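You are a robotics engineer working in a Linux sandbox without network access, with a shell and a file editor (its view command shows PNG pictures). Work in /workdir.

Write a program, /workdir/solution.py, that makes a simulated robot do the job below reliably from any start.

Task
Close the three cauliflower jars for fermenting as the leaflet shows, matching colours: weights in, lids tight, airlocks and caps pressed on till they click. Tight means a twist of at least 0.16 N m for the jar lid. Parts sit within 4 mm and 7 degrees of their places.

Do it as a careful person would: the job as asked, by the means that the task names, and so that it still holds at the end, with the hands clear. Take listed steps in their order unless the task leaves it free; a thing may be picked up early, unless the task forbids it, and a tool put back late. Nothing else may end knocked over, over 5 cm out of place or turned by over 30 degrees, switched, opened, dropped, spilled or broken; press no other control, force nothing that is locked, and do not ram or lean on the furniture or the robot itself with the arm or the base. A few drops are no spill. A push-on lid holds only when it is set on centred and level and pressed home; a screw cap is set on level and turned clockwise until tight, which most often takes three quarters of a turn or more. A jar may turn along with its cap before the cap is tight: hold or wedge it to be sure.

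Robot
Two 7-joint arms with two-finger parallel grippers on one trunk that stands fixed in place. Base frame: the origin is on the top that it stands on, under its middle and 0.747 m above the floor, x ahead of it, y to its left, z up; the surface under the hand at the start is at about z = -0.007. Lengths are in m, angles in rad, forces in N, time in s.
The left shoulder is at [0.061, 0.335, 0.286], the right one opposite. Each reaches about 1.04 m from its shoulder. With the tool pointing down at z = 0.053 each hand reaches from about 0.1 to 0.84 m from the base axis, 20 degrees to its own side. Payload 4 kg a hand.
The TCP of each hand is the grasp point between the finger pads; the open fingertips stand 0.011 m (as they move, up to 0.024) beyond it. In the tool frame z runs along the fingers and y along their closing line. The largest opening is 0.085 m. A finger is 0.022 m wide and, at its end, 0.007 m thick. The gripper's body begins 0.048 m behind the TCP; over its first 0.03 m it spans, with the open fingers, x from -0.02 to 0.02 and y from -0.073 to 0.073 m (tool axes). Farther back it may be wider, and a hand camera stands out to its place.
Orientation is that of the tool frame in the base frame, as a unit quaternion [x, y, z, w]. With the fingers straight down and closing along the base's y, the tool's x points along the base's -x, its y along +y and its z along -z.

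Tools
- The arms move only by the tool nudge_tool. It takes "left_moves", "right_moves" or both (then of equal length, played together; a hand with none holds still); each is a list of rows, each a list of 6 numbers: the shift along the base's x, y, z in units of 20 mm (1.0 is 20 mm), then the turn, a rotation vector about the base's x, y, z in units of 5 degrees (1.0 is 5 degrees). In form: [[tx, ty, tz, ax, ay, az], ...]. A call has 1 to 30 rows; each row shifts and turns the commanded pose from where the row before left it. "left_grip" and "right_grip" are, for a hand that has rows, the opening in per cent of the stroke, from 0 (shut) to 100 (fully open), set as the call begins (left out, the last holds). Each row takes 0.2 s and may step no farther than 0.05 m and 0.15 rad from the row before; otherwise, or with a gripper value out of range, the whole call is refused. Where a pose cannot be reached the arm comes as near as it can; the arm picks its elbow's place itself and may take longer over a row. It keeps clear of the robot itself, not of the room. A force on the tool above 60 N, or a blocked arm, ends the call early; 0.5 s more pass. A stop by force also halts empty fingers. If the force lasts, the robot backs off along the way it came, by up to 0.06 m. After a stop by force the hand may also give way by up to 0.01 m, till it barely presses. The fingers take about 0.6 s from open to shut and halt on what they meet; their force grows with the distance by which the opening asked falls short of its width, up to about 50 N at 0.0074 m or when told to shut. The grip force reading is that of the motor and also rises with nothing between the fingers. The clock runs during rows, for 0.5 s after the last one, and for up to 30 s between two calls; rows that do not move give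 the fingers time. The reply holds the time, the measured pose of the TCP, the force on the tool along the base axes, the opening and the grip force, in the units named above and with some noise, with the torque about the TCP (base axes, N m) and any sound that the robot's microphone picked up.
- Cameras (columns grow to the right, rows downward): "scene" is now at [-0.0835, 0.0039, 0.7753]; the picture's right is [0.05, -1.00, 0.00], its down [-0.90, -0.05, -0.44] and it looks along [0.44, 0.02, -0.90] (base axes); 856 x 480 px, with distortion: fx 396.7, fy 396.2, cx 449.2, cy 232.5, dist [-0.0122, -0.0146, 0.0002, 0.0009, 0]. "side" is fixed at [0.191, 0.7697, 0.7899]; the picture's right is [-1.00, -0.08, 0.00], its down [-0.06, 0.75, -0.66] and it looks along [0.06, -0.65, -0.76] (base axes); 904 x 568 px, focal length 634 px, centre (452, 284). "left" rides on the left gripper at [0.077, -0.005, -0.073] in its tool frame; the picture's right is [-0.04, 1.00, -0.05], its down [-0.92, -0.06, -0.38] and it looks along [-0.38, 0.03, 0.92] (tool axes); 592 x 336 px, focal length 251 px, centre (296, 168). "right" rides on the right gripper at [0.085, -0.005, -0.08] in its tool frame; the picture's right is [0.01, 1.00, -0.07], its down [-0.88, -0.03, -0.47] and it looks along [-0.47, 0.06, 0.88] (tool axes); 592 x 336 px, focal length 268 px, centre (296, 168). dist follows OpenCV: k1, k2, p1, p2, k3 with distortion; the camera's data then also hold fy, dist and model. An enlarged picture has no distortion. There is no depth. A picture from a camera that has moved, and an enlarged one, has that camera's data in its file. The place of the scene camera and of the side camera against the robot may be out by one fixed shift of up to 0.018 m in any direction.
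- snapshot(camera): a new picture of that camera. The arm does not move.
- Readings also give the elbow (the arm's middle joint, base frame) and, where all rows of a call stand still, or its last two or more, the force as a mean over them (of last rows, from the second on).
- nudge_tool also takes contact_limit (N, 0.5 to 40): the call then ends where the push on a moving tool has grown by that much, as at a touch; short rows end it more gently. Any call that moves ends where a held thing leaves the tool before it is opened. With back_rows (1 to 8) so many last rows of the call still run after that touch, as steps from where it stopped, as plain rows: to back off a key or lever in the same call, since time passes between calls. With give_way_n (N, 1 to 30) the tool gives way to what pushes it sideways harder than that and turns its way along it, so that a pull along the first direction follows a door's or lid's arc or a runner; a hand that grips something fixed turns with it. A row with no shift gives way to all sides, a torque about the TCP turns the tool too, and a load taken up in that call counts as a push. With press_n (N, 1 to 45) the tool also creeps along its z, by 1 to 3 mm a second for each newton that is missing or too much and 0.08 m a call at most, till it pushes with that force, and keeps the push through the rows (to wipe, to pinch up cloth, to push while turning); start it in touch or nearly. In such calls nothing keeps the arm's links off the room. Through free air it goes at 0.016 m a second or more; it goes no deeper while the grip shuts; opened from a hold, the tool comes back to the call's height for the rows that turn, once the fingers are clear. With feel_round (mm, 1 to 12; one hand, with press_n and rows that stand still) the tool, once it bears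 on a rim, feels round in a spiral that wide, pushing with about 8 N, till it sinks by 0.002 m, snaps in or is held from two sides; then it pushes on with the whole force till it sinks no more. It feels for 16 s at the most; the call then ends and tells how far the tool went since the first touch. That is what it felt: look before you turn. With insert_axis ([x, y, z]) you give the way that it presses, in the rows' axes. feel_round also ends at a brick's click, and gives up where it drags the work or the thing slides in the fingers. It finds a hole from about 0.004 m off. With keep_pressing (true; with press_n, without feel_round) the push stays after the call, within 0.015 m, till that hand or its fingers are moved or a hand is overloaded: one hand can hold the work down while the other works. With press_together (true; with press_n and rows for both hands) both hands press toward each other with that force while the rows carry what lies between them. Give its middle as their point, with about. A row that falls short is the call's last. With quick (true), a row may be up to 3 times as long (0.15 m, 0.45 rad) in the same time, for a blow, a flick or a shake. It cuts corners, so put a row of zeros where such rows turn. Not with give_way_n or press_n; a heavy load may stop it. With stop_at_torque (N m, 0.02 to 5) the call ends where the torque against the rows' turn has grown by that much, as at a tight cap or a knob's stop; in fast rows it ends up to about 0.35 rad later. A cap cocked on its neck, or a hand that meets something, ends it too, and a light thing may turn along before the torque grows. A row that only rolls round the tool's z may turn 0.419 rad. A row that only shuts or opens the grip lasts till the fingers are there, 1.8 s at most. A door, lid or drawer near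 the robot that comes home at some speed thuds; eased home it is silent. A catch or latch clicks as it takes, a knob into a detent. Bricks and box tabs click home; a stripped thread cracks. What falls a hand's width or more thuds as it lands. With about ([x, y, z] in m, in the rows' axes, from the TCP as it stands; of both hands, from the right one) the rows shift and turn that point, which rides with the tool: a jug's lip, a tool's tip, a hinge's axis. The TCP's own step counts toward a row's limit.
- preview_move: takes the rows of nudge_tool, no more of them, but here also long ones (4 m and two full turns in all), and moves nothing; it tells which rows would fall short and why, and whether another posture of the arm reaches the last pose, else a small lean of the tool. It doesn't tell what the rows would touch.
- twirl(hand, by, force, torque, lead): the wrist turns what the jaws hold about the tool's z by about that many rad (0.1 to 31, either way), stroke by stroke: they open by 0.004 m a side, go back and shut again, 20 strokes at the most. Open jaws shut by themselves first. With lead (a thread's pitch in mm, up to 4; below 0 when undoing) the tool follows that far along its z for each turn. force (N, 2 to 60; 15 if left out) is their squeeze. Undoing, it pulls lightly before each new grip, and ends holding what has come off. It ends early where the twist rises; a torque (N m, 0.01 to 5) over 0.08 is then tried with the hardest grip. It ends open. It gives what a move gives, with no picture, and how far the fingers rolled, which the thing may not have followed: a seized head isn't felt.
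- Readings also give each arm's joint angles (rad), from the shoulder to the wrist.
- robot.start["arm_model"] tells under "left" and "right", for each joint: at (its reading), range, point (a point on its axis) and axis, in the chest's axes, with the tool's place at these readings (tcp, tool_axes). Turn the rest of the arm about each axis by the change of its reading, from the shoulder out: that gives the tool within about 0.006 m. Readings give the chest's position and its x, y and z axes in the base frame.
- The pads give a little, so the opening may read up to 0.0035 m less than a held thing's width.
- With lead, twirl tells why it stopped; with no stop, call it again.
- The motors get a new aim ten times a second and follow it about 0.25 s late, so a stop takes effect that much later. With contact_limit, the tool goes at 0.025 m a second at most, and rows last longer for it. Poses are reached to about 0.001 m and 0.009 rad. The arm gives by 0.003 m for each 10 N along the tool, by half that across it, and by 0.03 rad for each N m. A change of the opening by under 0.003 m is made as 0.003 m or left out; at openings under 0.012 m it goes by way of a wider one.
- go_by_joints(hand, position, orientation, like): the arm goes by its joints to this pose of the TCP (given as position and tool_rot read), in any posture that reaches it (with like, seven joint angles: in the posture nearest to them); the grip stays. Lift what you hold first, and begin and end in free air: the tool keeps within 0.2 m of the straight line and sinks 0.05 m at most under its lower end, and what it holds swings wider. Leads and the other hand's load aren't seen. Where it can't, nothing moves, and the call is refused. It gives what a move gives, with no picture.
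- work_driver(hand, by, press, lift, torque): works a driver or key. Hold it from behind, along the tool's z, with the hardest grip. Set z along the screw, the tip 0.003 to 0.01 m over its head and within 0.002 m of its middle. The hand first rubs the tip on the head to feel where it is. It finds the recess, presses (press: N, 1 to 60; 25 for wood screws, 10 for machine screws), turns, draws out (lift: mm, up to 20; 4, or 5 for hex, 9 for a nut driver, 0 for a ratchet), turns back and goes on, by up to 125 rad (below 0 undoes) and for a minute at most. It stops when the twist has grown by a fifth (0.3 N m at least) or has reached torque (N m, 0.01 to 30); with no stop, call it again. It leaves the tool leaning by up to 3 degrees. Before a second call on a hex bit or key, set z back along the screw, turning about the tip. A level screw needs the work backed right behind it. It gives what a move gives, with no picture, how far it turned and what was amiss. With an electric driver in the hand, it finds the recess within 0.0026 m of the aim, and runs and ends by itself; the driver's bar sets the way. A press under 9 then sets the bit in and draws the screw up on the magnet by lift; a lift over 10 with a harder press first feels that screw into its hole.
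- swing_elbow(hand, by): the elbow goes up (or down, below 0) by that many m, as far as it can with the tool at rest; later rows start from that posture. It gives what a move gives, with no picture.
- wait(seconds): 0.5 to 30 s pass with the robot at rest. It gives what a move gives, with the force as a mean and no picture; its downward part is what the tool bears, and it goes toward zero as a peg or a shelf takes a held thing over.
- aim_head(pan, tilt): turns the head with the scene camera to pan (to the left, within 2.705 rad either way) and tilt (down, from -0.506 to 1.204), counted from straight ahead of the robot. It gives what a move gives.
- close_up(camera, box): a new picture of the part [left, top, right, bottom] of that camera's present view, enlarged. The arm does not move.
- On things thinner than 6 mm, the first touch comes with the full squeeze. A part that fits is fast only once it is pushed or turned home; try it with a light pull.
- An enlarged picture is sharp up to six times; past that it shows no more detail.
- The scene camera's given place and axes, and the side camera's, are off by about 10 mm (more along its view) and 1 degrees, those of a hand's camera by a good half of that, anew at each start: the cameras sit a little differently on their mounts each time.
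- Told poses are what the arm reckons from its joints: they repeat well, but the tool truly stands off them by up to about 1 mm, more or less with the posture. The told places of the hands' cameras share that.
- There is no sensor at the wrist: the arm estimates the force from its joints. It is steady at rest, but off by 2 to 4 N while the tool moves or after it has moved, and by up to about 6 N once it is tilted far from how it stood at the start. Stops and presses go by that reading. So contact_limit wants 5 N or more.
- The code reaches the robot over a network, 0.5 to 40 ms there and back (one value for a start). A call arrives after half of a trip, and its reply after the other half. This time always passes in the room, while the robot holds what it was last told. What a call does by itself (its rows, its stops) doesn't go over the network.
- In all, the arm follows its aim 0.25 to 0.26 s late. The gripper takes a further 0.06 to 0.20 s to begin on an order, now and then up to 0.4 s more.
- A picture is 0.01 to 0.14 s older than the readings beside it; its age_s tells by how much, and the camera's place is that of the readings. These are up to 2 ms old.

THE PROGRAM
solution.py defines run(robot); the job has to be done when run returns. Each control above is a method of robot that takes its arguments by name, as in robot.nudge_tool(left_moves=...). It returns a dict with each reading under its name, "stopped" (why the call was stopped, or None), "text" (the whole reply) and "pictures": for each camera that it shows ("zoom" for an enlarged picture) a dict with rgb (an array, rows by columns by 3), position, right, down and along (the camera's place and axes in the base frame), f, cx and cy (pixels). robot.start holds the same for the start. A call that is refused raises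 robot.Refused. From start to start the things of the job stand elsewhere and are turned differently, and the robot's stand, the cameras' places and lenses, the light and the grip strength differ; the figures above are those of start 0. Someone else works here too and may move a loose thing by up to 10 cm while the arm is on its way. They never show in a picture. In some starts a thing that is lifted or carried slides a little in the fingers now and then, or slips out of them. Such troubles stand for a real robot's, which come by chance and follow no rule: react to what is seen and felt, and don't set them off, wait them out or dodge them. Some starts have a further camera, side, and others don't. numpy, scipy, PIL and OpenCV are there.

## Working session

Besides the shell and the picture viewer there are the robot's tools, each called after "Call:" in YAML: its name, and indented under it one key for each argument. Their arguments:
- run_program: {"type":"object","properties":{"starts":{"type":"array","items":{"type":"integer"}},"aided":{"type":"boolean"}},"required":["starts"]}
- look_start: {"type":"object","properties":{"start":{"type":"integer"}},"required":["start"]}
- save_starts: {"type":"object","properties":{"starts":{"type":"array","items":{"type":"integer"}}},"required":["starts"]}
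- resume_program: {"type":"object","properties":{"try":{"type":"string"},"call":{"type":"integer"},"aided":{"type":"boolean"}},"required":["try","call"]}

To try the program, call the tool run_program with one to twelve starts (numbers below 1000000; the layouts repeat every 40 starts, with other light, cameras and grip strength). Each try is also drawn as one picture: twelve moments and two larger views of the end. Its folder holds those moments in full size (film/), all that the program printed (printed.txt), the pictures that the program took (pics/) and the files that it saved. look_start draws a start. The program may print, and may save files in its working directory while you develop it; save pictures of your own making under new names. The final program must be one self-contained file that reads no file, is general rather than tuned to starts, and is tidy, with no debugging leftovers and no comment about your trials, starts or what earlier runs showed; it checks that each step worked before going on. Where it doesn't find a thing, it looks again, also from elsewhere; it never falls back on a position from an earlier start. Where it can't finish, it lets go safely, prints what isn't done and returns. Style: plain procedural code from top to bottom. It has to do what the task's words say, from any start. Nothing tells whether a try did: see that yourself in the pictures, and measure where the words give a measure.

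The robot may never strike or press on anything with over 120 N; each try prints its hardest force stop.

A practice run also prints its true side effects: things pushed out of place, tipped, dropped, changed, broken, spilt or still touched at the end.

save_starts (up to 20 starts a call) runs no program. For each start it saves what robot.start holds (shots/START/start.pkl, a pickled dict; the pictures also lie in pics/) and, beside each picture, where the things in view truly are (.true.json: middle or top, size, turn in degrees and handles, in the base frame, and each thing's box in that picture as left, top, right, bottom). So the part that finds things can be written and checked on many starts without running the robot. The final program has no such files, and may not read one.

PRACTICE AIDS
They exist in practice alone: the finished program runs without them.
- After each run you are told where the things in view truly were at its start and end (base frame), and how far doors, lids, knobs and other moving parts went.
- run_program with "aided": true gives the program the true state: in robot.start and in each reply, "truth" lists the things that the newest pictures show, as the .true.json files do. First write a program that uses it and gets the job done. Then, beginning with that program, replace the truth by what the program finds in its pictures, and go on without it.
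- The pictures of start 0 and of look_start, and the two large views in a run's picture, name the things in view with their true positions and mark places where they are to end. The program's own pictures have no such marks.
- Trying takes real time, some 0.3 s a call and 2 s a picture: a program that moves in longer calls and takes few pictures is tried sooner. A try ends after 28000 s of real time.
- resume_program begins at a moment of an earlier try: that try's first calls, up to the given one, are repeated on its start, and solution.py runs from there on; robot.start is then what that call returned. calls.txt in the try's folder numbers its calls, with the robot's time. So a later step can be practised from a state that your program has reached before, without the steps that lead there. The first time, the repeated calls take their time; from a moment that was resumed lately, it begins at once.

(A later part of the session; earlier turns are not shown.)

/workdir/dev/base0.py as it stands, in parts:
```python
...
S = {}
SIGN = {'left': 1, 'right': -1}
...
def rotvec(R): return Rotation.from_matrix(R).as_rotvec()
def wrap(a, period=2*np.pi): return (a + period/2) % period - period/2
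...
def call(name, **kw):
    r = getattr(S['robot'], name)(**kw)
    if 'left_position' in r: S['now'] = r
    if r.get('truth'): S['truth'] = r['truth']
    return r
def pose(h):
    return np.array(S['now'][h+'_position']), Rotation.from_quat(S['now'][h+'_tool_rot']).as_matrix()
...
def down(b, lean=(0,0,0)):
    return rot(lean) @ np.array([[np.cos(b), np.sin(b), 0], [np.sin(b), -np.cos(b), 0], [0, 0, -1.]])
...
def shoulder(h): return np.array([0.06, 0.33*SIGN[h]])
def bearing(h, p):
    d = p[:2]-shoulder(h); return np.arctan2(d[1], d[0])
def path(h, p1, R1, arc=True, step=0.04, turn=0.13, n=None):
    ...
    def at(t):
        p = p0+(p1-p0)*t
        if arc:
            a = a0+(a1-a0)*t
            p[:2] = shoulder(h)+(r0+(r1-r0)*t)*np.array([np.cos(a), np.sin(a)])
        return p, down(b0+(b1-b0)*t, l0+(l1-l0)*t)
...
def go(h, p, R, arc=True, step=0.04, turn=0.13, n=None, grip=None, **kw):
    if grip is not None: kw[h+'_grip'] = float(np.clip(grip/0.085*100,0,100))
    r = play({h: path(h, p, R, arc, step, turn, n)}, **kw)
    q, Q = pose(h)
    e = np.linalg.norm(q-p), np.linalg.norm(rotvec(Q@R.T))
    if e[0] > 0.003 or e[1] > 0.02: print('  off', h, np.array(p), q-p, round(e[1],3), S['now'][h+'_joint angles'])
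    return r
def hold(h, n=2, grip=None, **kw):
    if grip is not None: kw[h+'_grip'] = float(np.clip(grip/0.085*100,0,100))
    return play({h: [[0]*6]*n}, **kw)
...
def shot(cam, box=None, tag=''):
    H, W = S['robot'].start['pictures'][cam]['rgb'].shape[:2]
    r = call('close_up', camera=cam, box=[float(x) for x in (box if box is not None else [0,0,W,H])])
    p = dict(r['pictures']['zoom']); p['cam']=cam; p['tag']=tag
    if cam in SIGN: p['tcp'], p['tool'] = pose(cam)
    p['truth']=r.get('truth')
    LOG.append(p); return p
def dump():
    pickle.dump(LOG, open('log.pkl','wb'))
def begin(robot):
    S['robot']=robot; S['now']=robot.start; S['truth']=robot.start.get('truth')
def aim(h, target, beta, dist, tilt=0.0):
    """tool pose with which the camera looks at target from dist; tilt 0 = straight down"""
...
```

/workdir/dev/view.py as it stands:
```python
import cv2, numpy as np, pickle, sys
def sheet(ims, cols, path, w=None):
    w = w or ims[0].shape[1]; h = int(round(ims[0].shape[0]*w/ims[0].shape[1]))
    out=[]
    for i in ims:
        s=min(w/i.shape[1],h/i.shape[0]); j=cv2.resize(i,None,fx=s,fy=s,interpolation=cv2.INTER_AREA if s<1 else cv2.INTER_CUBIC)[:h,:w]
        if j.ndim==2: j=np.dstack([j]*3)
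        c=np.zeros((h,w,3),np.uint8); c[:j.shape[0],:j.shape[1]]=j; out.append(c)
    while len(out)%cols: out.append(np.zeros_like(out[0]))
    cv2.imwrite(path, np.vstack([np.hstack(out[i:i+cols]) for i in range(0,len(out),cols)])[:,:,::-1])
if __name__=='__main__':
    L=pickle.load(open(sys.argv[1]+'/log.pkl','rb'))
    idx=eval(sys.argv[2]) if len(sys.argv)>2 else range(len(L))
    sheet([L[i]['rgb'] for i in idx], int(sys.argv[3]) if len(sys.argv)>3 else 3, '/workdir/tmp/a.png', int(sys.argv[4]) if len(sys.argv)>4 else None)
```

View /workdir/tmp/a.png

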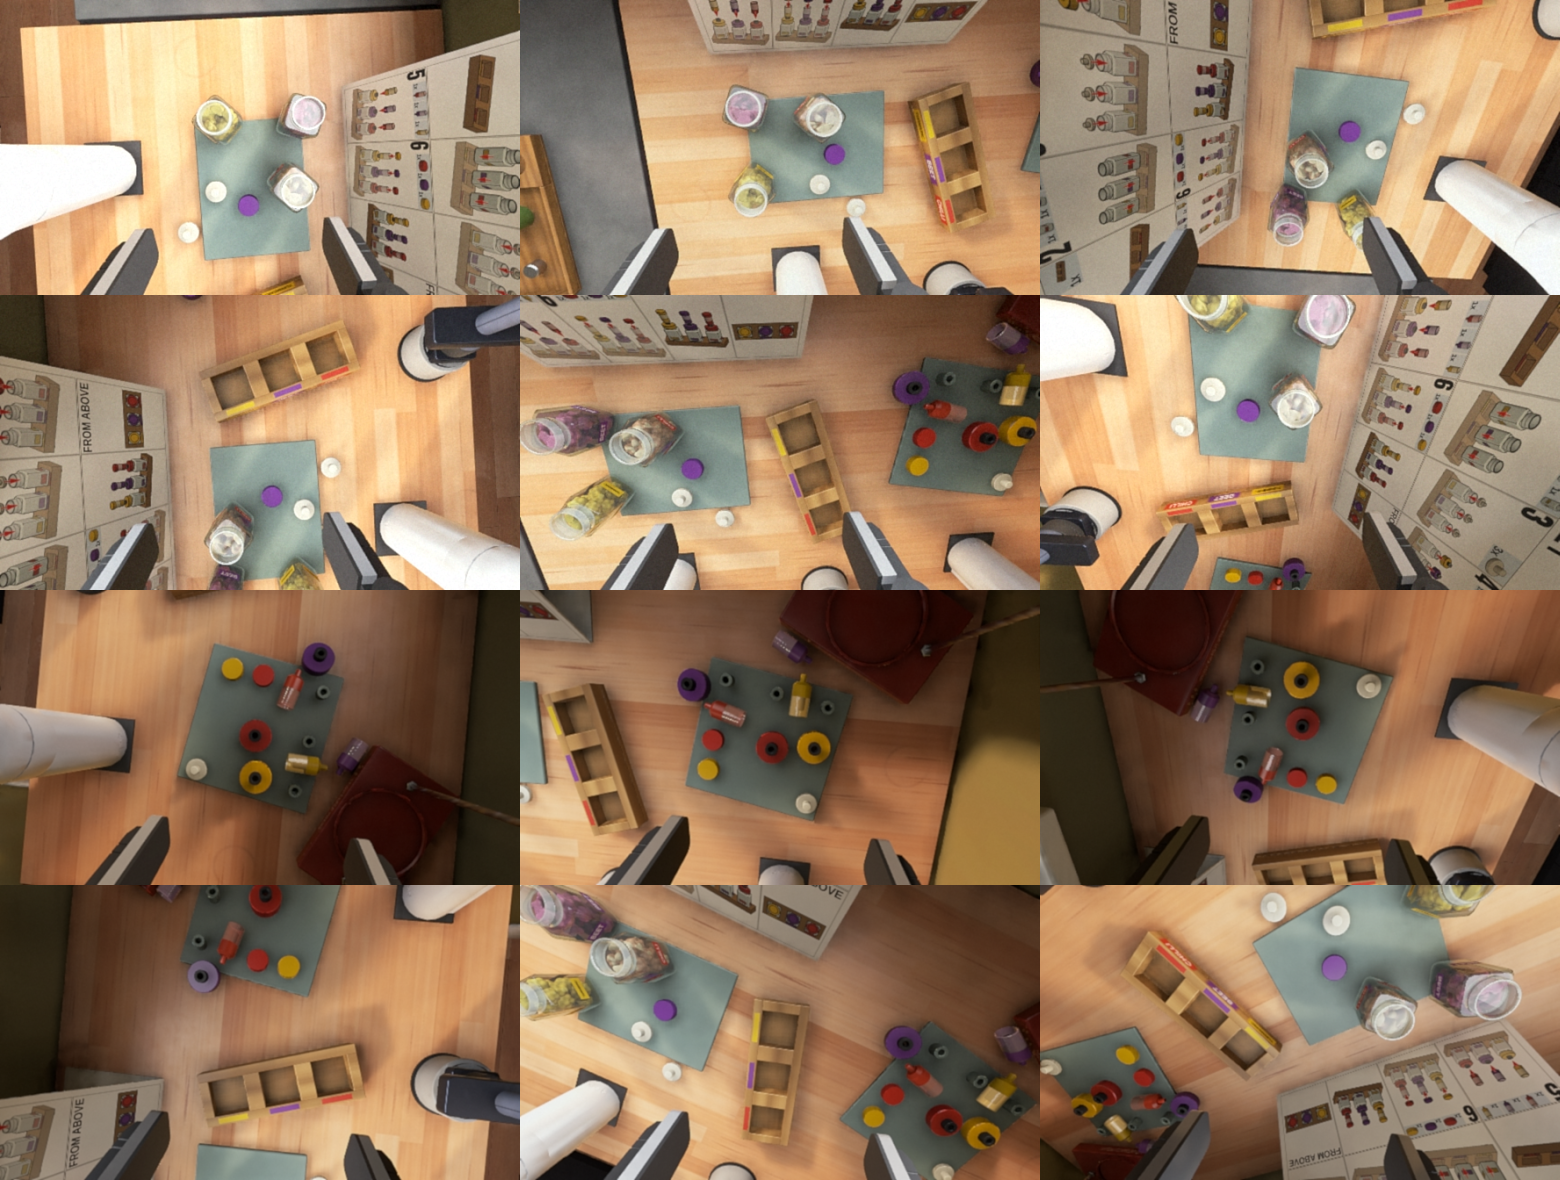

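```bash
cd /workdir && cat > dev/ba0.py <<'E'
import numpy as np, cv2, pickle, sys, time, itertools
from scipy.spatial.transform import Rotation
from scipy.optimize import least_squares
np.set_printoptions(precision=4, suppress=True, linewidth=200)
def rot(v): return Rotation.from_rotvec(v).as_matrix()
def cam(p, d):
    R=np.column_stack([p['right'],p['down'],p['along']]); u,_,vt=np.linalg.svd(R); R=u@vt
    return np.array(p['position'])+R@d[:3], R@rot(d[3:6])
def feats(p):
    g=cv2.cvtColor(p['rgb'],cv2.COLOR_RGB2GRAY).astype(np.float32)
    g=np.log(g+10); g=g-cv2.GaussianBlur(g,(0,0),20)
    g=np.clip(128+160*g,0,255).astype(np.uint8)
    sift=cv2.SIFT_create(2500,contrastThreshold=0.015,enable_precise_upscale=True)
    k,d=sift.detectAndCompute(g,None)
    uv=np.array([a.pt for a in k])+OFF
    d=np.sqrt(d/d.sum(1,keepdims=True))
    return np.column_stack([(uv-[p['cx'],p['cy']])/p['f'],np.ones(len(uv))]),d,np.array([a.size for a in k])
OFF=0.5
def calibrate(L, verbose=True):
    F=[feats(p) for p in L]
    names=sorted({p['cam'] for p in L}); D={n:np.zeros(6) for n in names}
    for tol in (0.05,0.006):
        C=[cam(p,D[p['cam']]) for p in L]
        W=[(f[0]/np.linalg.norm(f[0],axis=1,keepdims=True))@c[1].T for f,c in zip(F,C)]
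        par={}
        def find(a):
            while par.setdefault(a,a)!=a: a=par[a]
            return a
        M=[]
        for i,j in itertools.combinations(range(len(L)),2):
            b=C[j][0]-C[i][0]
            if np.linalg.norm(b)<0.03: continue
            n=np.cross(W[i],b); n/=np.linalg.norm(n,axis=1,keepdims=True)
            sim=F[i][1]@F[j][1].T
            sim[np.abs(n@W[j].T)>tol]=0
            o=np.argsort(-sim,axis=1)[:,:2]; a=np.arange(len(o))
            d1,d2=np.sqrt(np.maximum(2-2*sim[a,o[:,0]],0)),np.sqrt(2-2*sim[a,o[:,1]])
            ok=(d1<0.75*d2)&(d1<0.45)&(sim.argmax(0)[o[:,0]]==a)
            for x,y in zip(a[ok],o[ok,0]): M.append((i,x,j,y))
        for i,x,j,y in M: par[find((i,x))]=find((j,y))
        T={}
        for a in list(par): T.setdefault(find(a),[]).append(a)
        T=[t for t in T.values() if len({a[0] for a in t})==len(t)]
        obs=np.array([(k,i,x) for k,t in enumerate(T) for i,x in t])
        ray=np.array([F[i][0][x] for k,i,x in obs]); ray/=np.linalg.norm(ray,axis=1,keepdims=True)
        f=np.array([L[i]['f'] for i in obs[:,1]])
        def tri(x):
            C=[cam(p,x[6*names.index(p['cam']):][:6]) for p in L]
            o=np.array([c[0] for c in C])[obs[:,1]]; R=np.array([c[1] for c in C])[obs[:,1]]
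            w=np.einsum('nij,nj->ni',R,ray); P=np.eye(3)-w[:,:,None]*w[:,None,:]
            A=np.zeros((len(T),3,3)); B=np.zeros((len(T),3))
            np.add.at(A,obs[:,0],P); np.add.at(B,obs[:,0],np.einsum('nij,nj->ni',P,o))
            X=np.linalg.solve(A+1e-9*np.eye(3),B[...,None])[...,0]
            q=np.einsum('nij,ni->nj',R,X[obs[:,0]]-o)
            return X,(q[:,:2]/q[:,2:]-ray[:,:2]/ray[:,2:])*f[:,None],q[:,2]
        x=np.concatenate([D[n] for n in names])
        for sc in (3,1,0.4):
            X,r,z=tri(x); worst=np.zeros(len(T)); np.maximum.at(worst,obs[:,0],np.linalg.norm(r,axis=1)+100*((z<0.15)|(z>1.2)))
            keep=(worst<sc*4)[obs[:,0]]
            s=least_squares(lambda x:np.concatenate([tri(x)[1][keep].ravel(),0.3*x/np.tile([.01]*3+[.02]*3,len(names))]),x,loss='cauchy',f_scale=sc,x_scale=0.01); x=s.x
        D={n:x[6*k:6*k+6] for k,n in enumerate(names)}
        cov=np.linalg.inv(s.jac.T@s.jac)*0.4**2
        if verbose:
            print(len(T),keep.sum(),np.bincount(obs[keep,1]),np.median(np.abs(s.fun)))
            for k,n in enumerate(names): print(n,D[n]*1000,np.sqrt(np.diag(cov))[6*k:6*k+6]*1000)
    return D,X[worst<1.5]
if __name__=='__main__':
    L=pickle.load(open(sys.argv[1]+'/log.pkl','rb'))
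    t=time.time()
    for sub in (L,L[:6],L[6:12]):
        D,X=calibrate(sub); print(time.time()-t)
        z=X[:,2]; h,e=np.histogram(z,np.arange(-0.02,0.02,0.001)); print(dict(zip(np.round(e*1000).astype(int).tolist(),h.tolist())))
E
python3 dev/ba0.py runs/003_start5
```

```text
1711 2487 [223 185 276 205 307 315  88  96  74  67 263 280 108] 0.15807549565154522
left [ 3.7222 -0.3671 -0.4679 -6.2528  5.3846 -3.3052] [0.1457 0.1629 0.1392 0.4089 0.3245 0.2908]
right [ 0.8485 -6.9326 -2.8641  4.0633  0.6616  0.1462] [0.2494 0.315  0.1789 0.774  0.5447 0.2848]
scene [-16.5613  -9.6766  23.7957  -2.3269  23.7347  -8.4708] [1.6057 2.4201 0.5548 2.6461 1.6591 0.6612]
1904 3867 [388 271 455 327 410 492 151 155 142 123 328 441 184] 0.1672438526052635
left [ 3.7379 -0.3332 -0.4153 -6.1567  5.2456 -3.0811] [0.1074 0.1069 0.1094 0.2689 0.2352 0.2127]
right [ 0.7045 -7.2072 -2.8011  3.6225  0.9505  0.4851] [0.1817 0.2327 0.141  0.5604 0.3844 0.2208]
scene [-14.482   -6.6866  24.6909   1.1663  21.9854  -9.4462] [1.2484 1.7643 0.4598 1.9206 1.3128 0.4553]
5.401388168334961
{-20: 5, -19: 4, -18: 2, -17: 0, -16: 0, -15: 2, -14: 2, -13: 3, -12: 1, -11: 2, -10: 1, -9: 3, -8: 5, -7: 16, -6: 4, -5: 13, -4: 22, -3: 12, -2: 21, -1: 18, 0: 14, 1: 12, 2: 20, 3: 11, 4: 6, 5: 14, 6: 14, 7: 15, 8: 14, 9: 11, 10: 13, 11: 8, 12: 9, 13: 12, 14: 19, 15: 15, 16: 7, 17: 13, 18: 18}
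856 1330 [218 205 283 196 126 302] 0.1336849392859935
left [ 3.7105 -0.1878 -0.5773 -5.5423  5.3162 -3.549 ] [0.1569 0.1742 0.1482 0.4298 0.3461 0.3325]
1018 2095 [385 283 461 297 211 458] 0.13568054500484705
left [ 3.7863 -0.218  -0.4568 -5.7164  5.1432 -3.433 ] [0.1125 0.1159 0.1166 0.2931 0.2444 0.2455]
6.873476028442383
{-20: 4, -19: 3, -18: 0, -17: 0, -16: 3, -15: 2, -14: 2, -13: 1, -12: 1, -11: 1, -10: 2, -9: 2, -8: 5, -7: 9, -6: 2, -5: 2, -4: 7, -3: 3, -2: 6, -1: 6, 0: 4, 1: 8, 2: 6, 3: 8, 4: 5, 5: 4, 6: 8, 7: 5, 8: 6, 9: 7, 10: 3, 11: 4, 12: 6, 13: 5, 14: 6, 15: 5, 16: 9, 17: 10, 18: 5}
357 422 [101 101  88  51  51  30] 0.16934747356531682
right [ 1.5759 -9.6105 -1.5143 -1.4195 -0.3653  4.4517] [0.3416 0.4995 0.8126 1.1203 0.7708 0.6423]
372 700 [165 163 147  85  79  61] 0.17619067891521895
right [ 1.231  -9.1585 -1.9026 -0.1502  0.4487  4.4712] [0.2512 0.3795 0.636  0.8156 0.5448 0.4864]
7.668380498886108
{-20: 0, -19: 0, -18: 1, -17: 2, -16: 0, -15: 0, -14: 1, -13: 2, -12: 1, -11: 2, -10: 1, -9: 5, -8: 0, -7: 6, -6: 13, -5: 10, -4: 8, -3: 11, -2: 4, -1: 11, 0: 8, 1: 9, 2: 6, 3: 2, 4: 4, 5: 9, 6: 3, 7: 3, 8: 4, 9: 3, 10: 3, 11: 4, 12: 8, 13: 5, 14: 7, 15: 1, 16: 6, 17: 4, 18: 6}
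```

```bash
cd /workdir && cat >> dev/base0.py <<'E'
def proj(p, X):
    d=np.asarray(X,float)-p['position']; z=d@p['along']
    return np.stack([p['cx']+p['f']*(d@p['right'])/z, p['cy']+p.get('fy',p['f'])*(d@p['down'])/z],-1)
def native(cam):
    st=S['robot'].start; p=dict(st['pictures'][cam])
    if cam in SIGN:
        R0=Rotation.from_quat(st[cam+'_tool_rot']).as_matrix(); t,R=pose(cam); M=R@R0.T
        p['position']=t+M@(p['position']-np.array(st[cam+'_position']))
        for k in ('right','down','along'): p[k]=M@p[k]
    return p
def zoom(cam, X, size, tag=''):
    p=native(cam); u,v=proj(p,X); H,W=p['rgb'].shape[:2]
    h=np.clip(p['f']*size/((np.array(X)-p['position'])@p['along']),H/6,H); w=h*W/H
    l=np.clip(u-w/2,0,W-w); t=np.clip(v-h/2,0,H-h)
    return shot(cam,[l,t,l+w,t+h],tag)
def truth(name, near=None):
    T=[t for t in S['truth'] if t['name']==name or (name in t['name'] and name not in ('airlock',))]
    if near is not None: T.sort(key=lambda t: np.linalg.norm(np.array(t['centre'][:len(near)])-near))
    return T[0]
D=np.radians
def look(h,t,b,d,tl,size=None,tag=''):
    p,R=aim(h,t,D(b),d,D(tl)); go(h,p,R); hold(h,1)
    return shot(h,tag=tag) if size is None else zoom(h,t,size,tag)
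E
cat dev/base0.py - > solution.py <<'E'
def run(robot):
    begin(robot)
    for h in SIGN:
        p,R=pose(h); go(h,[p[0],p[1],0.34],R,arc=False)
    park={'left':([0.3,0.5,0.34],down(D(110))),'right':([0.3,-0.42,0.34],down(D(90)))}
    for h in SIGN: go(h,*park[h])
    h='left'
    for t,b,d,tl in [((.33,.36),90,0.42,0),((.33,.36),0,0.42,10),((.4,.3),-80,0.42,20),((.33,.15),-90,0.42,0),((.35,.1),0,0.42,15),((.4,.2),100,0.42,25)]:
        look(h,[*t,0],b,d,tl,tag='cal')
    look(h,[0.286,0.03,0.03],108,0.25,0,0.19,'holder')
    look(h,[0.286,0.03,0.03],108,0.25,30,0.19,'holder')
    look(h,[0.286,0.03,0.03],-72,0.25,40,0.19,'holder')
    go(h,[0.3,0.2,0.3],down(D(-72)))
    look(h,[0.382,0.295,0.09],-44,0.25,0,0.1,'jar')
    look(h,[0.382,0.295,0.07],-44,0.25,55,0.14,'jar')
    zoom(h,[0.382,0.295,0.10],0.07,'jar')
    go(h,[0.3,0.25,0.3],down(D(-44)))
    look(h,[0.271,0.403,0.07],47,0.25,55,0.14,'jar')
    go(h,[0.3,0.35,0.3],down(D(47)))
    look(h,[0.271,0.403,0.07],137,0.25,55,0.14,'jar')
    go(h,[0.3,0.35,0.3],down(D(100)))
    go(h,[0.3,0.25,0.3],down(D(-50)))
    look(h,[0.251,0.282,0.014],-70,0.2,50,0.06,'weight')
    zoom(h,[0.31,0.254,0.011],0.06,'cap')
    go(h,[0.3,0.25,0.3],down(D(-50)))
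    go(h,*park[h])
    h='right'
    for t,b,d,tl in [((.35,-.3),90,0.42,0),((.35,-.3),0,0.42,10),((.35,-.25),-90,0.42,20),((.33,-.05),-90,0.42,0),((.35,.05),20,0.42,15),((.4,.15),150,0.42,25),((.5,.2),-90,0.35,30),((.5,.2),150,0.33,30)]:
        look(h,[*t,0],b,d,tl,tag='cal')
    look(h,[0.399,-0.202,0.02],164,0.22,0,0.07,'al')
    zoom(h,[0.438,-0.331,0.02],0.08,'al')
    look(h,[0.344,-0.29,0.02],90,0.22,50,0.07,'lid')
    zoom(h,[0.438,-0.331,0.02],0.08,'al')
    look(h,[0.344,-0.29,0.02],90,0.22,0,0.07,'lid')
    dump()
E
```

```text
(no output)
```

Call:
run_program:
  starts: [5]
  aided: true

```text
start 5: the program ran to its end; ended at 130 s after 92 calls; force stops 0; side effects: none; picture: runs/004_start5/film.png
truly, at the start (base frame, m): jar holder middle [0.286, 0.03, 0.014], turned -162.0 degrees; turmeric cauliflower jar middle [0.271, 0.403, 0.059], turned 47.0 degrees; pickle weight middle [0.195, 0.208, 0.006], turned 12.0 degrees; beet cauliflower jar middle [0.402, 0.403, 0.059], turned 69.0 degrees; pickle weight middle [0.244, -0.361, 0.014], turned 144.0 degrees; chilli cauliflower jar middle [0.382, 0.295, 0.059], turned -134.0 degrees; pickle weight middle [0.251, 0.282, 0.014], turned -128.0 degrees; jar lid middle [0.352, -0.362, 0.02], turned 144.0 degrees; airlock middle [0.438, -0.331, 0.02], turned -93.0 degrees; airlock cap middle [0.291, -0.176, 0.011], turned 113.0 degrees; jar lid middle [0.44, -0.143, 0.017], turned -14.0 degrees; airlock middle [0.51, -0.312, 0.012], turned -29.0 degrees; airlock cap middle [0.31, 0.254, 0.011], turned -130.0 degrees; jar lid middle [0.344, -0.29, 0.02], turned -101.0 degrees; airlock middle [0.399, -0.202, 0.02], turned 164.0 degrees; airlock cap middle [0.347, -0.182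, 0.011], turned -125.0 degrees
truly, at the end (base frame, m): jar holder middle [0.286, 0.03, 0.014], turned -162.0 degrees; turmeric cauliflower jar middle [0.271, 0.403, 0.059], turned 47.0 degrees; pickle weight middle [0.195, 0.208, 0.006], turned 12.0 degrees; beet cauliflower jar middle [0.402, 0.403, 0.059], turned 69.0 degrees; pickle weight middle [0.244, -0.361, 0.014], turned 144.0 degrees; chilli cauliflower jar middle [0.382, 0.295, 0.059], turned -134.0 degrees; pickle weight middle [0.251, 0.282, 0.014], turned -128.0 degrees; jar lid middle [0.352, -0.362, 0.02], turned 144.0 degrees; airlock middle [0.438, -0.331, 0.02], turned -93.0 degrees; airlock cap middle [0.291, -0.176, 0.011], turned 113.0 degrees; jar lid middle [0.44, -0.143, 0.017], turned -14.0 degrees; airlock middle [0.51, -0.312, 0.012], turned -29.0 degrees; airlock cap middle [0.31, 0.254, 0.011], turned -130.0 degrees; jar lid middle [0.344, -0.29, 0.02], turned -101.0 degrees; airlock middle [0.399, -0.202, 0.02], turned 164.0 degrees; airlock cap middle [0.347, -0.182, 0.011], turned -125.0 degrees
STOPPED stopped in row 7 (right hand): the arm was blocked (upper arm on something outside); the commanded pose is now the measured one
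  off right [ 0.3526 -0.3349  0.1415] [0.0008 0.0092 0.0009] 0.097 [-1.159, 0.623, -1.257, 2.194, 0.449, 0.768, 1.225]
```

```bash
cd /workdir && python3 dev/view.py runs/004_start5 "[6,7,8,9,10,11,12,13,14,15,24,25,26,27,28]" 3 560
```

```text
(no output)
```

View /workdir/tmp/a.png

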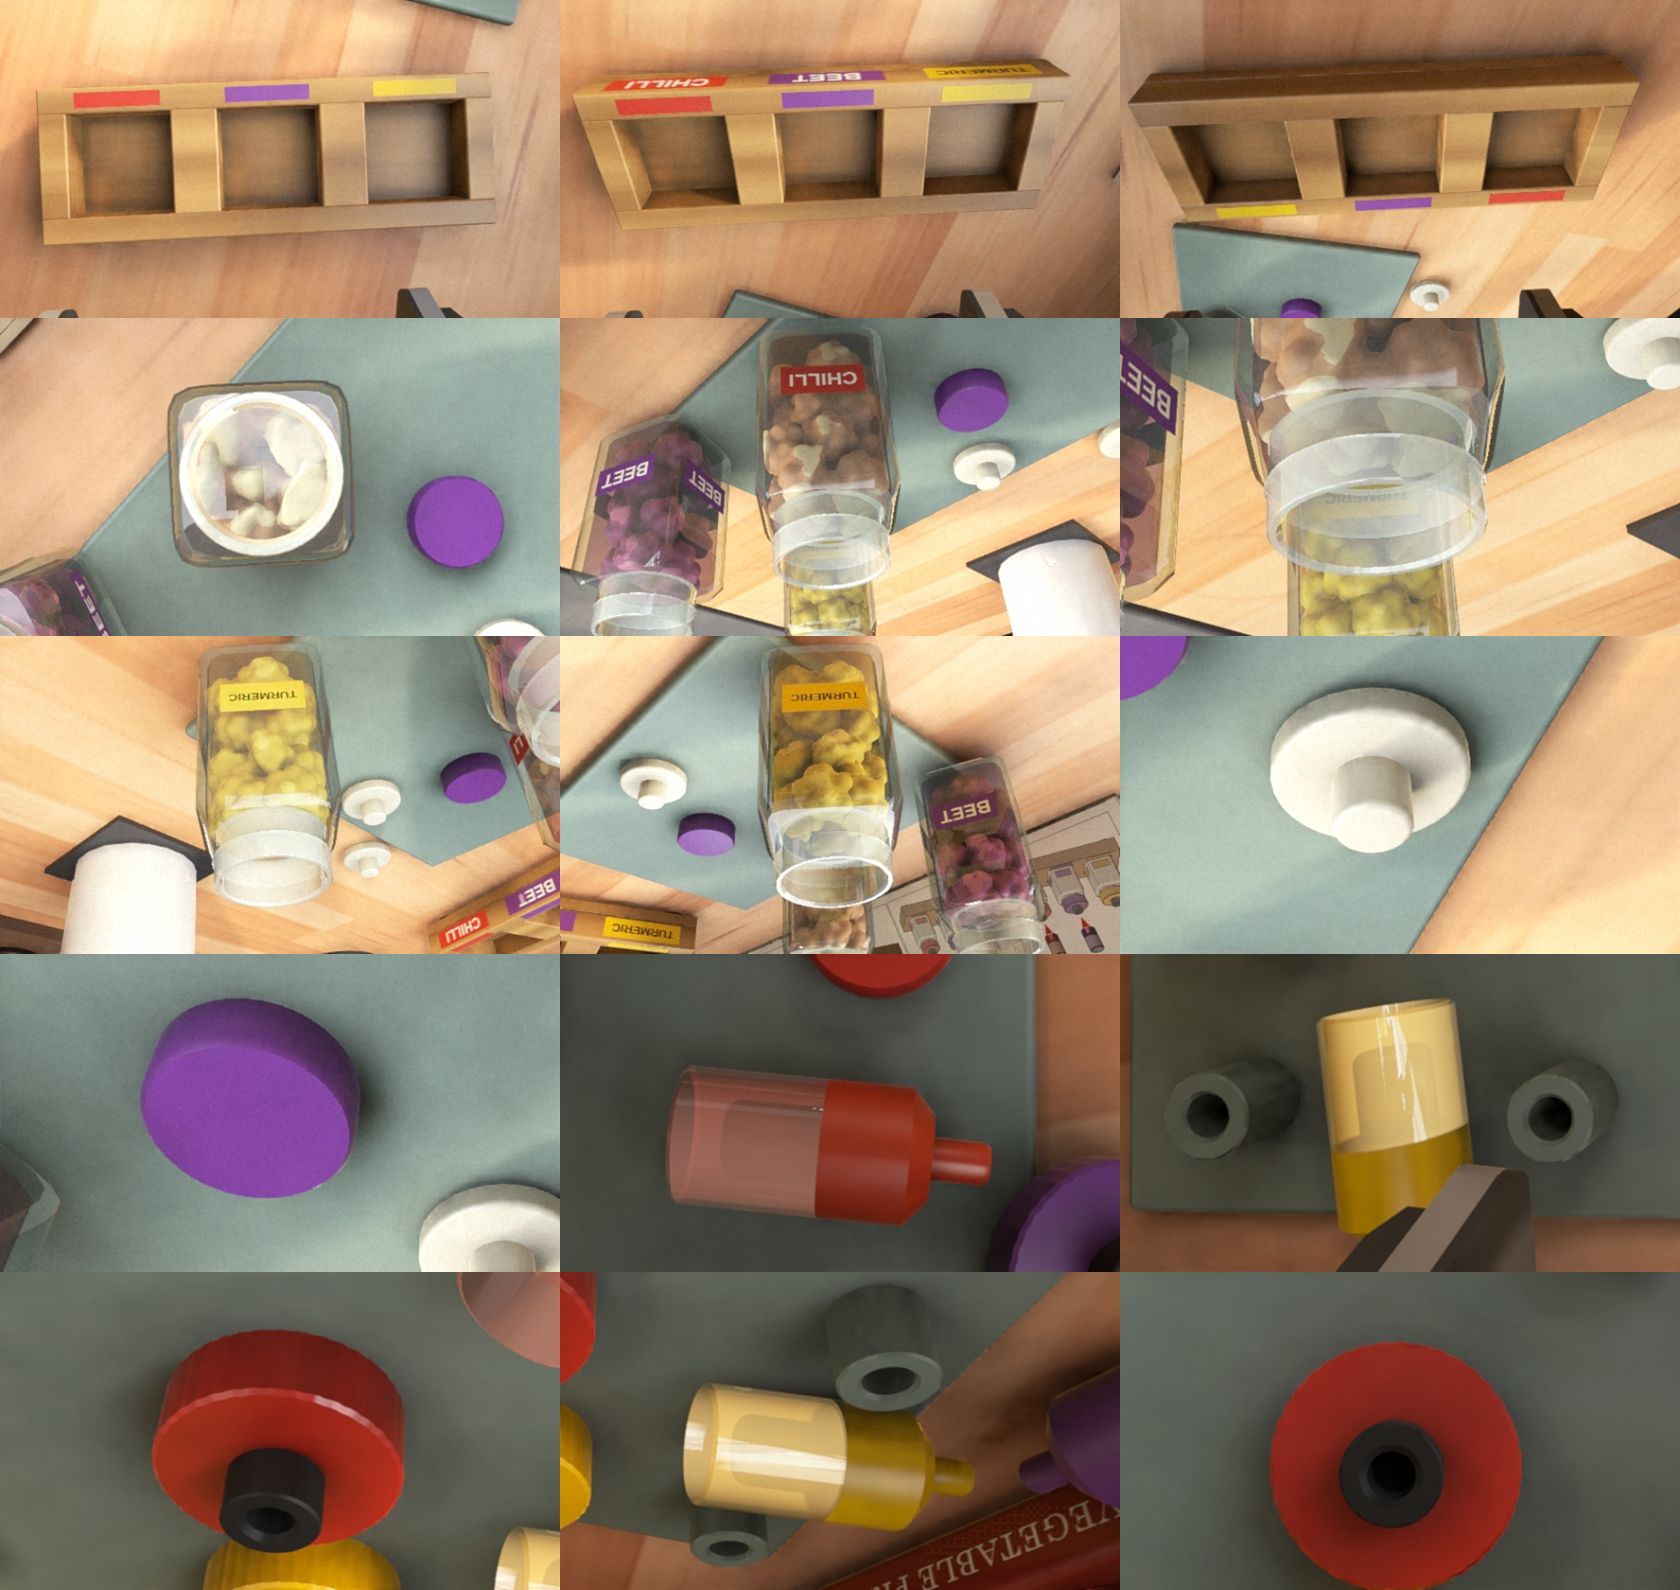

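```bash
cd /workdir && cat > dev/meas.py <<'E'
import sys; sys.path.insert(0,'dev')
from ba0 import *; from view import sheet
L=pickle.load(open('runs/004_start5/log.pkl','rb'))
try: D=pickle.load(open('tmp/D4.pkl','rb'))
except: 
    D,X=calibrate(L[:14]+L[16:24]); pickle.dump(D,open('tmp/D4.pkl','wb'))
def proj(p,X):
    o,R=cam(p,D[p['cam']]); q=(X-o)@R
    return q[...,:2]/q[...,2:]*p['f']+[p['cx']-.5,p['cy']-.5]
def ortho(p,c,ex,ey,w,h,res,grid=0.01):
    a,b=np.meshgrid((np.arange(int(w/res))-int(w/res)//2)*res,-(np.arange(int(h/res))-int(h/res)//2)*res)
    X=np.array(c)+a[...,None]*np.array(ex)+b[...,None]*np.array(ey)
    uv=proj(p,X).astype(np.float32); im=cv2.remap(p['rgb'],uv[...,0],uv[...,1],cv2.INTER_CUBIC)
    m=(np.abs((a+grid/2)%grid-grid/2)<res/2)|(np.abs((b+grid/2)%grid-grid/2)<res/2)
    im[m]=im[m]*0.6+np.array([0,0,100]); m=(np.abs(a)<res/2)|(np.abs(b)<res/2); im[m]=(0,255,255)
    return im
def dirs(deg):
    a=np.radians(deg); return np.array([np.cos(a),np.sin(a),0]),np.array([-np.sin(a),np.cos(a),0])
if __name__=='__main__':
    Z=np.array([0,0,1.])
    ex,ey=dirs(-162)
    A=[ortho(L[6],[.286,.03,.032],ex,ey,.3,.11,.0002)]
    r1=np.hstack([ortho(L[9],[.382,.295,.114],*dirs(-134),.075,.075,.00015),ortho(L[10],[.382,.295,.08],dirs(-134)[0],Z,.075,.075,.00015),ortho(L[14],[.251,.282,.014],dirs(20)[0],Z,.075,.075,.00015)])
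    r2=np.hstack([ortho(L[24],[.399,-.202,.0195],*dirs(74),.075,.075,.00015),ortho(L[28],[.344,-.29,.035],*dirs(0),.075,.075,.00015),ortho(L[26],[.344,-.29,.02],dirs(0)[0],Z,.075,.075,.00015)])
    w=min(A[0].shape[1],r1.shape[1])
    cv2.imwrite('tmp/a.png',np.vstack([A[0][:,:w],r1[:,:w],r2[:,:w]])[:,:,::-1])
E
python3 dev/meas.py
```

```text
2155 2756 [238 184 246 152 270 348  33  46  31  11   7   2   3  22  90  85  56  54 212 287 107 272] 0.148110363826077
left [ 3.7977 -0.1806 -0.0397 -5.673   5.4245 -3.0478] [0.1092 0.1415 0.1312 0.3611 0.2572 0.2292]
right [ 0.7588 -8.4889 -2.7361  1.5093  1.3937  3.0653] [0.1029 0.1465 0.1403 0.3538 0.2567 0.2165]
2388 4608 [378 280 411 292 400 538  70  85  64  28  48  14  35  70 134 129 115  95 305 484 194 439] 0.15534646737880198
left [ 3.8786 -0.2199 -0.0492 -5.7827  5.3876 -3.0407] [0.0795 0.093  0.0913 0.2397 0.1861 0.166 ]
right [ 0.7736 -8.3301 -2.8151  1.8974  1.5822  3.2322] [0.083  0.1054 0.0973 0.259  0.2017 0.1633]
```

View /workdir/tmp/a.png

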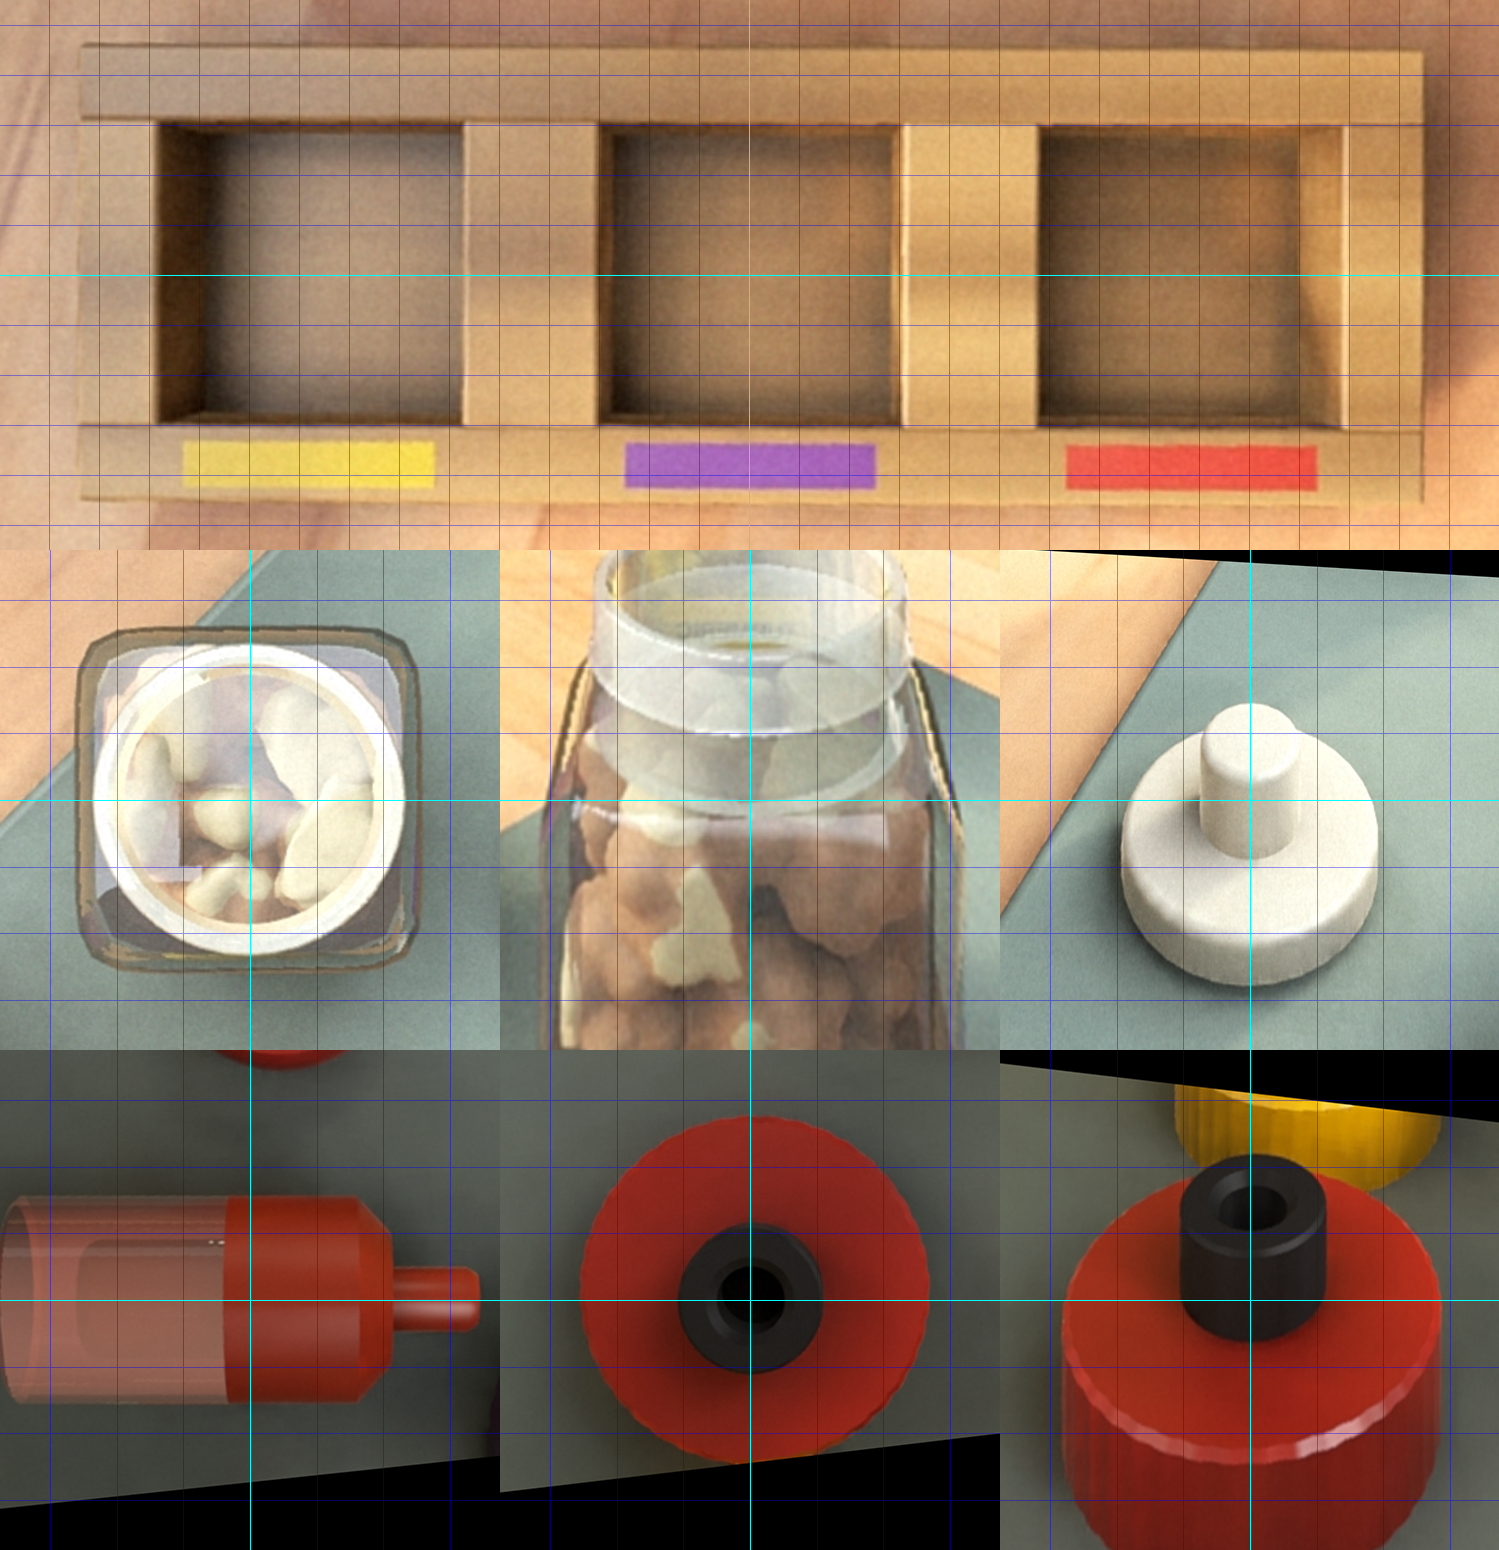

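```bash
cd /workdir && cat >> dev/base0.py <<'E'
def chain(h,q):
    st=S['robot'].start; m=st['arm_model'][h]; R=np.eye(3); t=np.array(st['chest position'],float); P=[];A=[]
    for p,a,d in zip(m['point'],m['axis'],np.array(q)-m['at']):
        p=np.array(p); P.append(R@p+t); A.append(R@a); Q=rot(np.array(a)*d); t=t+R@(p-Q@p); R=R@Q
    return R@m['tcp']+t, R@np.array(m['tool_axes']).T, np.array(P), np.array(A)
def ik(h,p,R,j3=0.0):
    p=np.array(p,float); w=p-0.3095*R[:,2]; a=bearing(h,w); r=np.linalg.norm(w[:2]-shoulder(h)); z=w[2]-0.286; d=np.hypot(r,z)
    j4=np.arccos(np.clip((d*d-0.4208**2-0.3143**2)/(2*0.4208*0.3143),-0.9,0.99))
    j2=np.arctan2(r,z)-np.arctan2(0.3143*np.sin(j4),0.4208+0.3143*np.cos(j4))
    F=rot([0,0,a])@rot([0,j2+j4,0]); t=F.T@R[:,2]
    j5=wrap(np.arctan2(t[1],t[0]),np.pi); j6=np.arctan2(t[0]*np.cos(j5)+t[1]*np.sin(j5),t[2])
    s=-SIGN[h]
    q=np.array([s*a,j2,j3,j4,s*j5,j6,0.])
    T=chain(h,q); q[6]=wrap(np.dot(rotvec(R@T[1].T),T[3][6]))
    for _ in range(20):
        t,Q,P,A=chain(h,q); e=np.r_[p-t,0.3*rotvec(R@Q.T)]
        if np.linalg.norm(e)<2e-4: break
        J=np.vstack([np.cross(A,t-P).T,0.3*A.T]); J[:,2]*=0.3
        dq=J.T@np.linalg.solve(J@J.T+1e-4*np.eye(6),e); dq[2]*=0.3; q+=dq*min(1,0.3/np.abs(dq).max())
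    q[6]=wrap(q[6])
    return q,np.linalg.norm(e)
def jump(h,p,R):
    q,e=ik(h,p,R); t=S['now']['time']
    try: r=call('go_by_joints',hand=h,position=[float(x) for x in p],orientation=Rotation.from_matrix(R).as_quat().tolist(),like=q.tolist())
    except S['robot'].Refused as ex: print('refused',ex,q); return None
    print('jump',h,np.round(p,3),'like',q.round(2),'got',np.round(r[h+'_joint angles'],2),'err',(pose(h)[0]-p).round(4),round(r['time']-t,1),r['stopped'])
    return r
E
cat dev/base0.py - > solution.py <<'E'
def run(robot):
    begin(robot)
    for h in SIGN:
        p,R=pose(h); go(h,[p[0],p[1],0.34],R,arc=False)
    park={'left':([0.3,0.5,0.34],down(D(110))),'right':([0.3,-0.42,0.34],down(D(90)))}
    for h in SIGN: r=jump(h,*park[h])
    print(r['text'])
    h='left'
    for x,b in ((0.36,-90),(0.33,0),(0.30,90),(0.27,40)):
        p=np.array([x,0.33,0.3]); R=down(D(b))
        jump(h,p,R)
        for z in (0.2,0.15):
            go(h,[x,0.33,z],R,arc=False); print(z,S['now'][h+'_joint angles'])
        print(robot.preview_move(left_moves=[[0,0,-1,0,0,0]]*7)['text'][:400])
        go(h,p,R,arc=False)
    for a in (70,):
      for r_,b in ((0.3,0),(0.27,90),(0.245,-90)):
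        xy=shoulder(h)+r_*np.array([np.cos(D(a)),np.sin(D(a))]); R=down(D(a+b))
        jump(h,[*xy,0.3],R)
        for z in (0.15,0.03):
            t=S['now']['time']; go(h,[*xy,z],R,arc=False); print(z,S['now'][h+'_joint angles'],S['now'][h+'_force'],S['now']['time']-t)
        go(h,[*xy,0.3],R,arc=False); print(S['now'][h+'_joint angles'])
      for r_,tl in ((0.15,22),(0.1,32)):
        xy=shoulder(h)+r_*np.array([np.cos(D(a)),np.sin(D(a))]); R=down(D(a))@rot([0,-D(tl),0])
        xy2=shoulder(h)+0.22*np.array([np.cos(D(a)),np.sin(D(a))])
        jump(h,[*xy2,0.25],R)
        print(robot.preview_move(left_moves=path(h,[*xy,0.02],R,arc=False))['text'][:400])
        go(h,[*xy,0.03],R,arc=False); print(S['now'][h+'_joint angles'],S['now'][h+'_force'])
        go(h,[*xy2,0.25],R,arc=False)
    jump(h,*park[h])
    # hand-over geometry: the part's axis leans 45 deg towards the left arm
    c=np.array([0.36,0.0,0.26]); s=np.sqrt(.5)
    ax=np.array([0,s,s])
    zr=np.array([0,s,-s]); xr=-ax; Rr=np.column_stack([xr,np.cross(zr,xr),zr])
    zl=-ax; xl=np.array([1.,0,0]); Rl=np.column_stack([xl,np.cross(zl,xl),zl])
    jump('right',c,Rr); hold('right',2,grip=0.03)
    jump('left',c+0.13*ax,Rl); hold('left',2,grip=0.05)
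    for d in (0.08,0.06,0.045,0.035,0.028,0.022):
        print(d,robot.preview_move(left_moves=path('left',c+d*ax,Rl,arc=False))['text'][:300])
        go('left',c+d*ax,Rl,arc=False,contact_limit=8); print(pose('left')[0]-c-d*ax,S['now']['left_force'])
        if d in (0.045,0.028): zoom('side',c,0.3); zoom('scene',c,0.3)
    go('left',c+0.13*ax,Rl,arc=False)
    dump()
E
```

```text
(no output)
```

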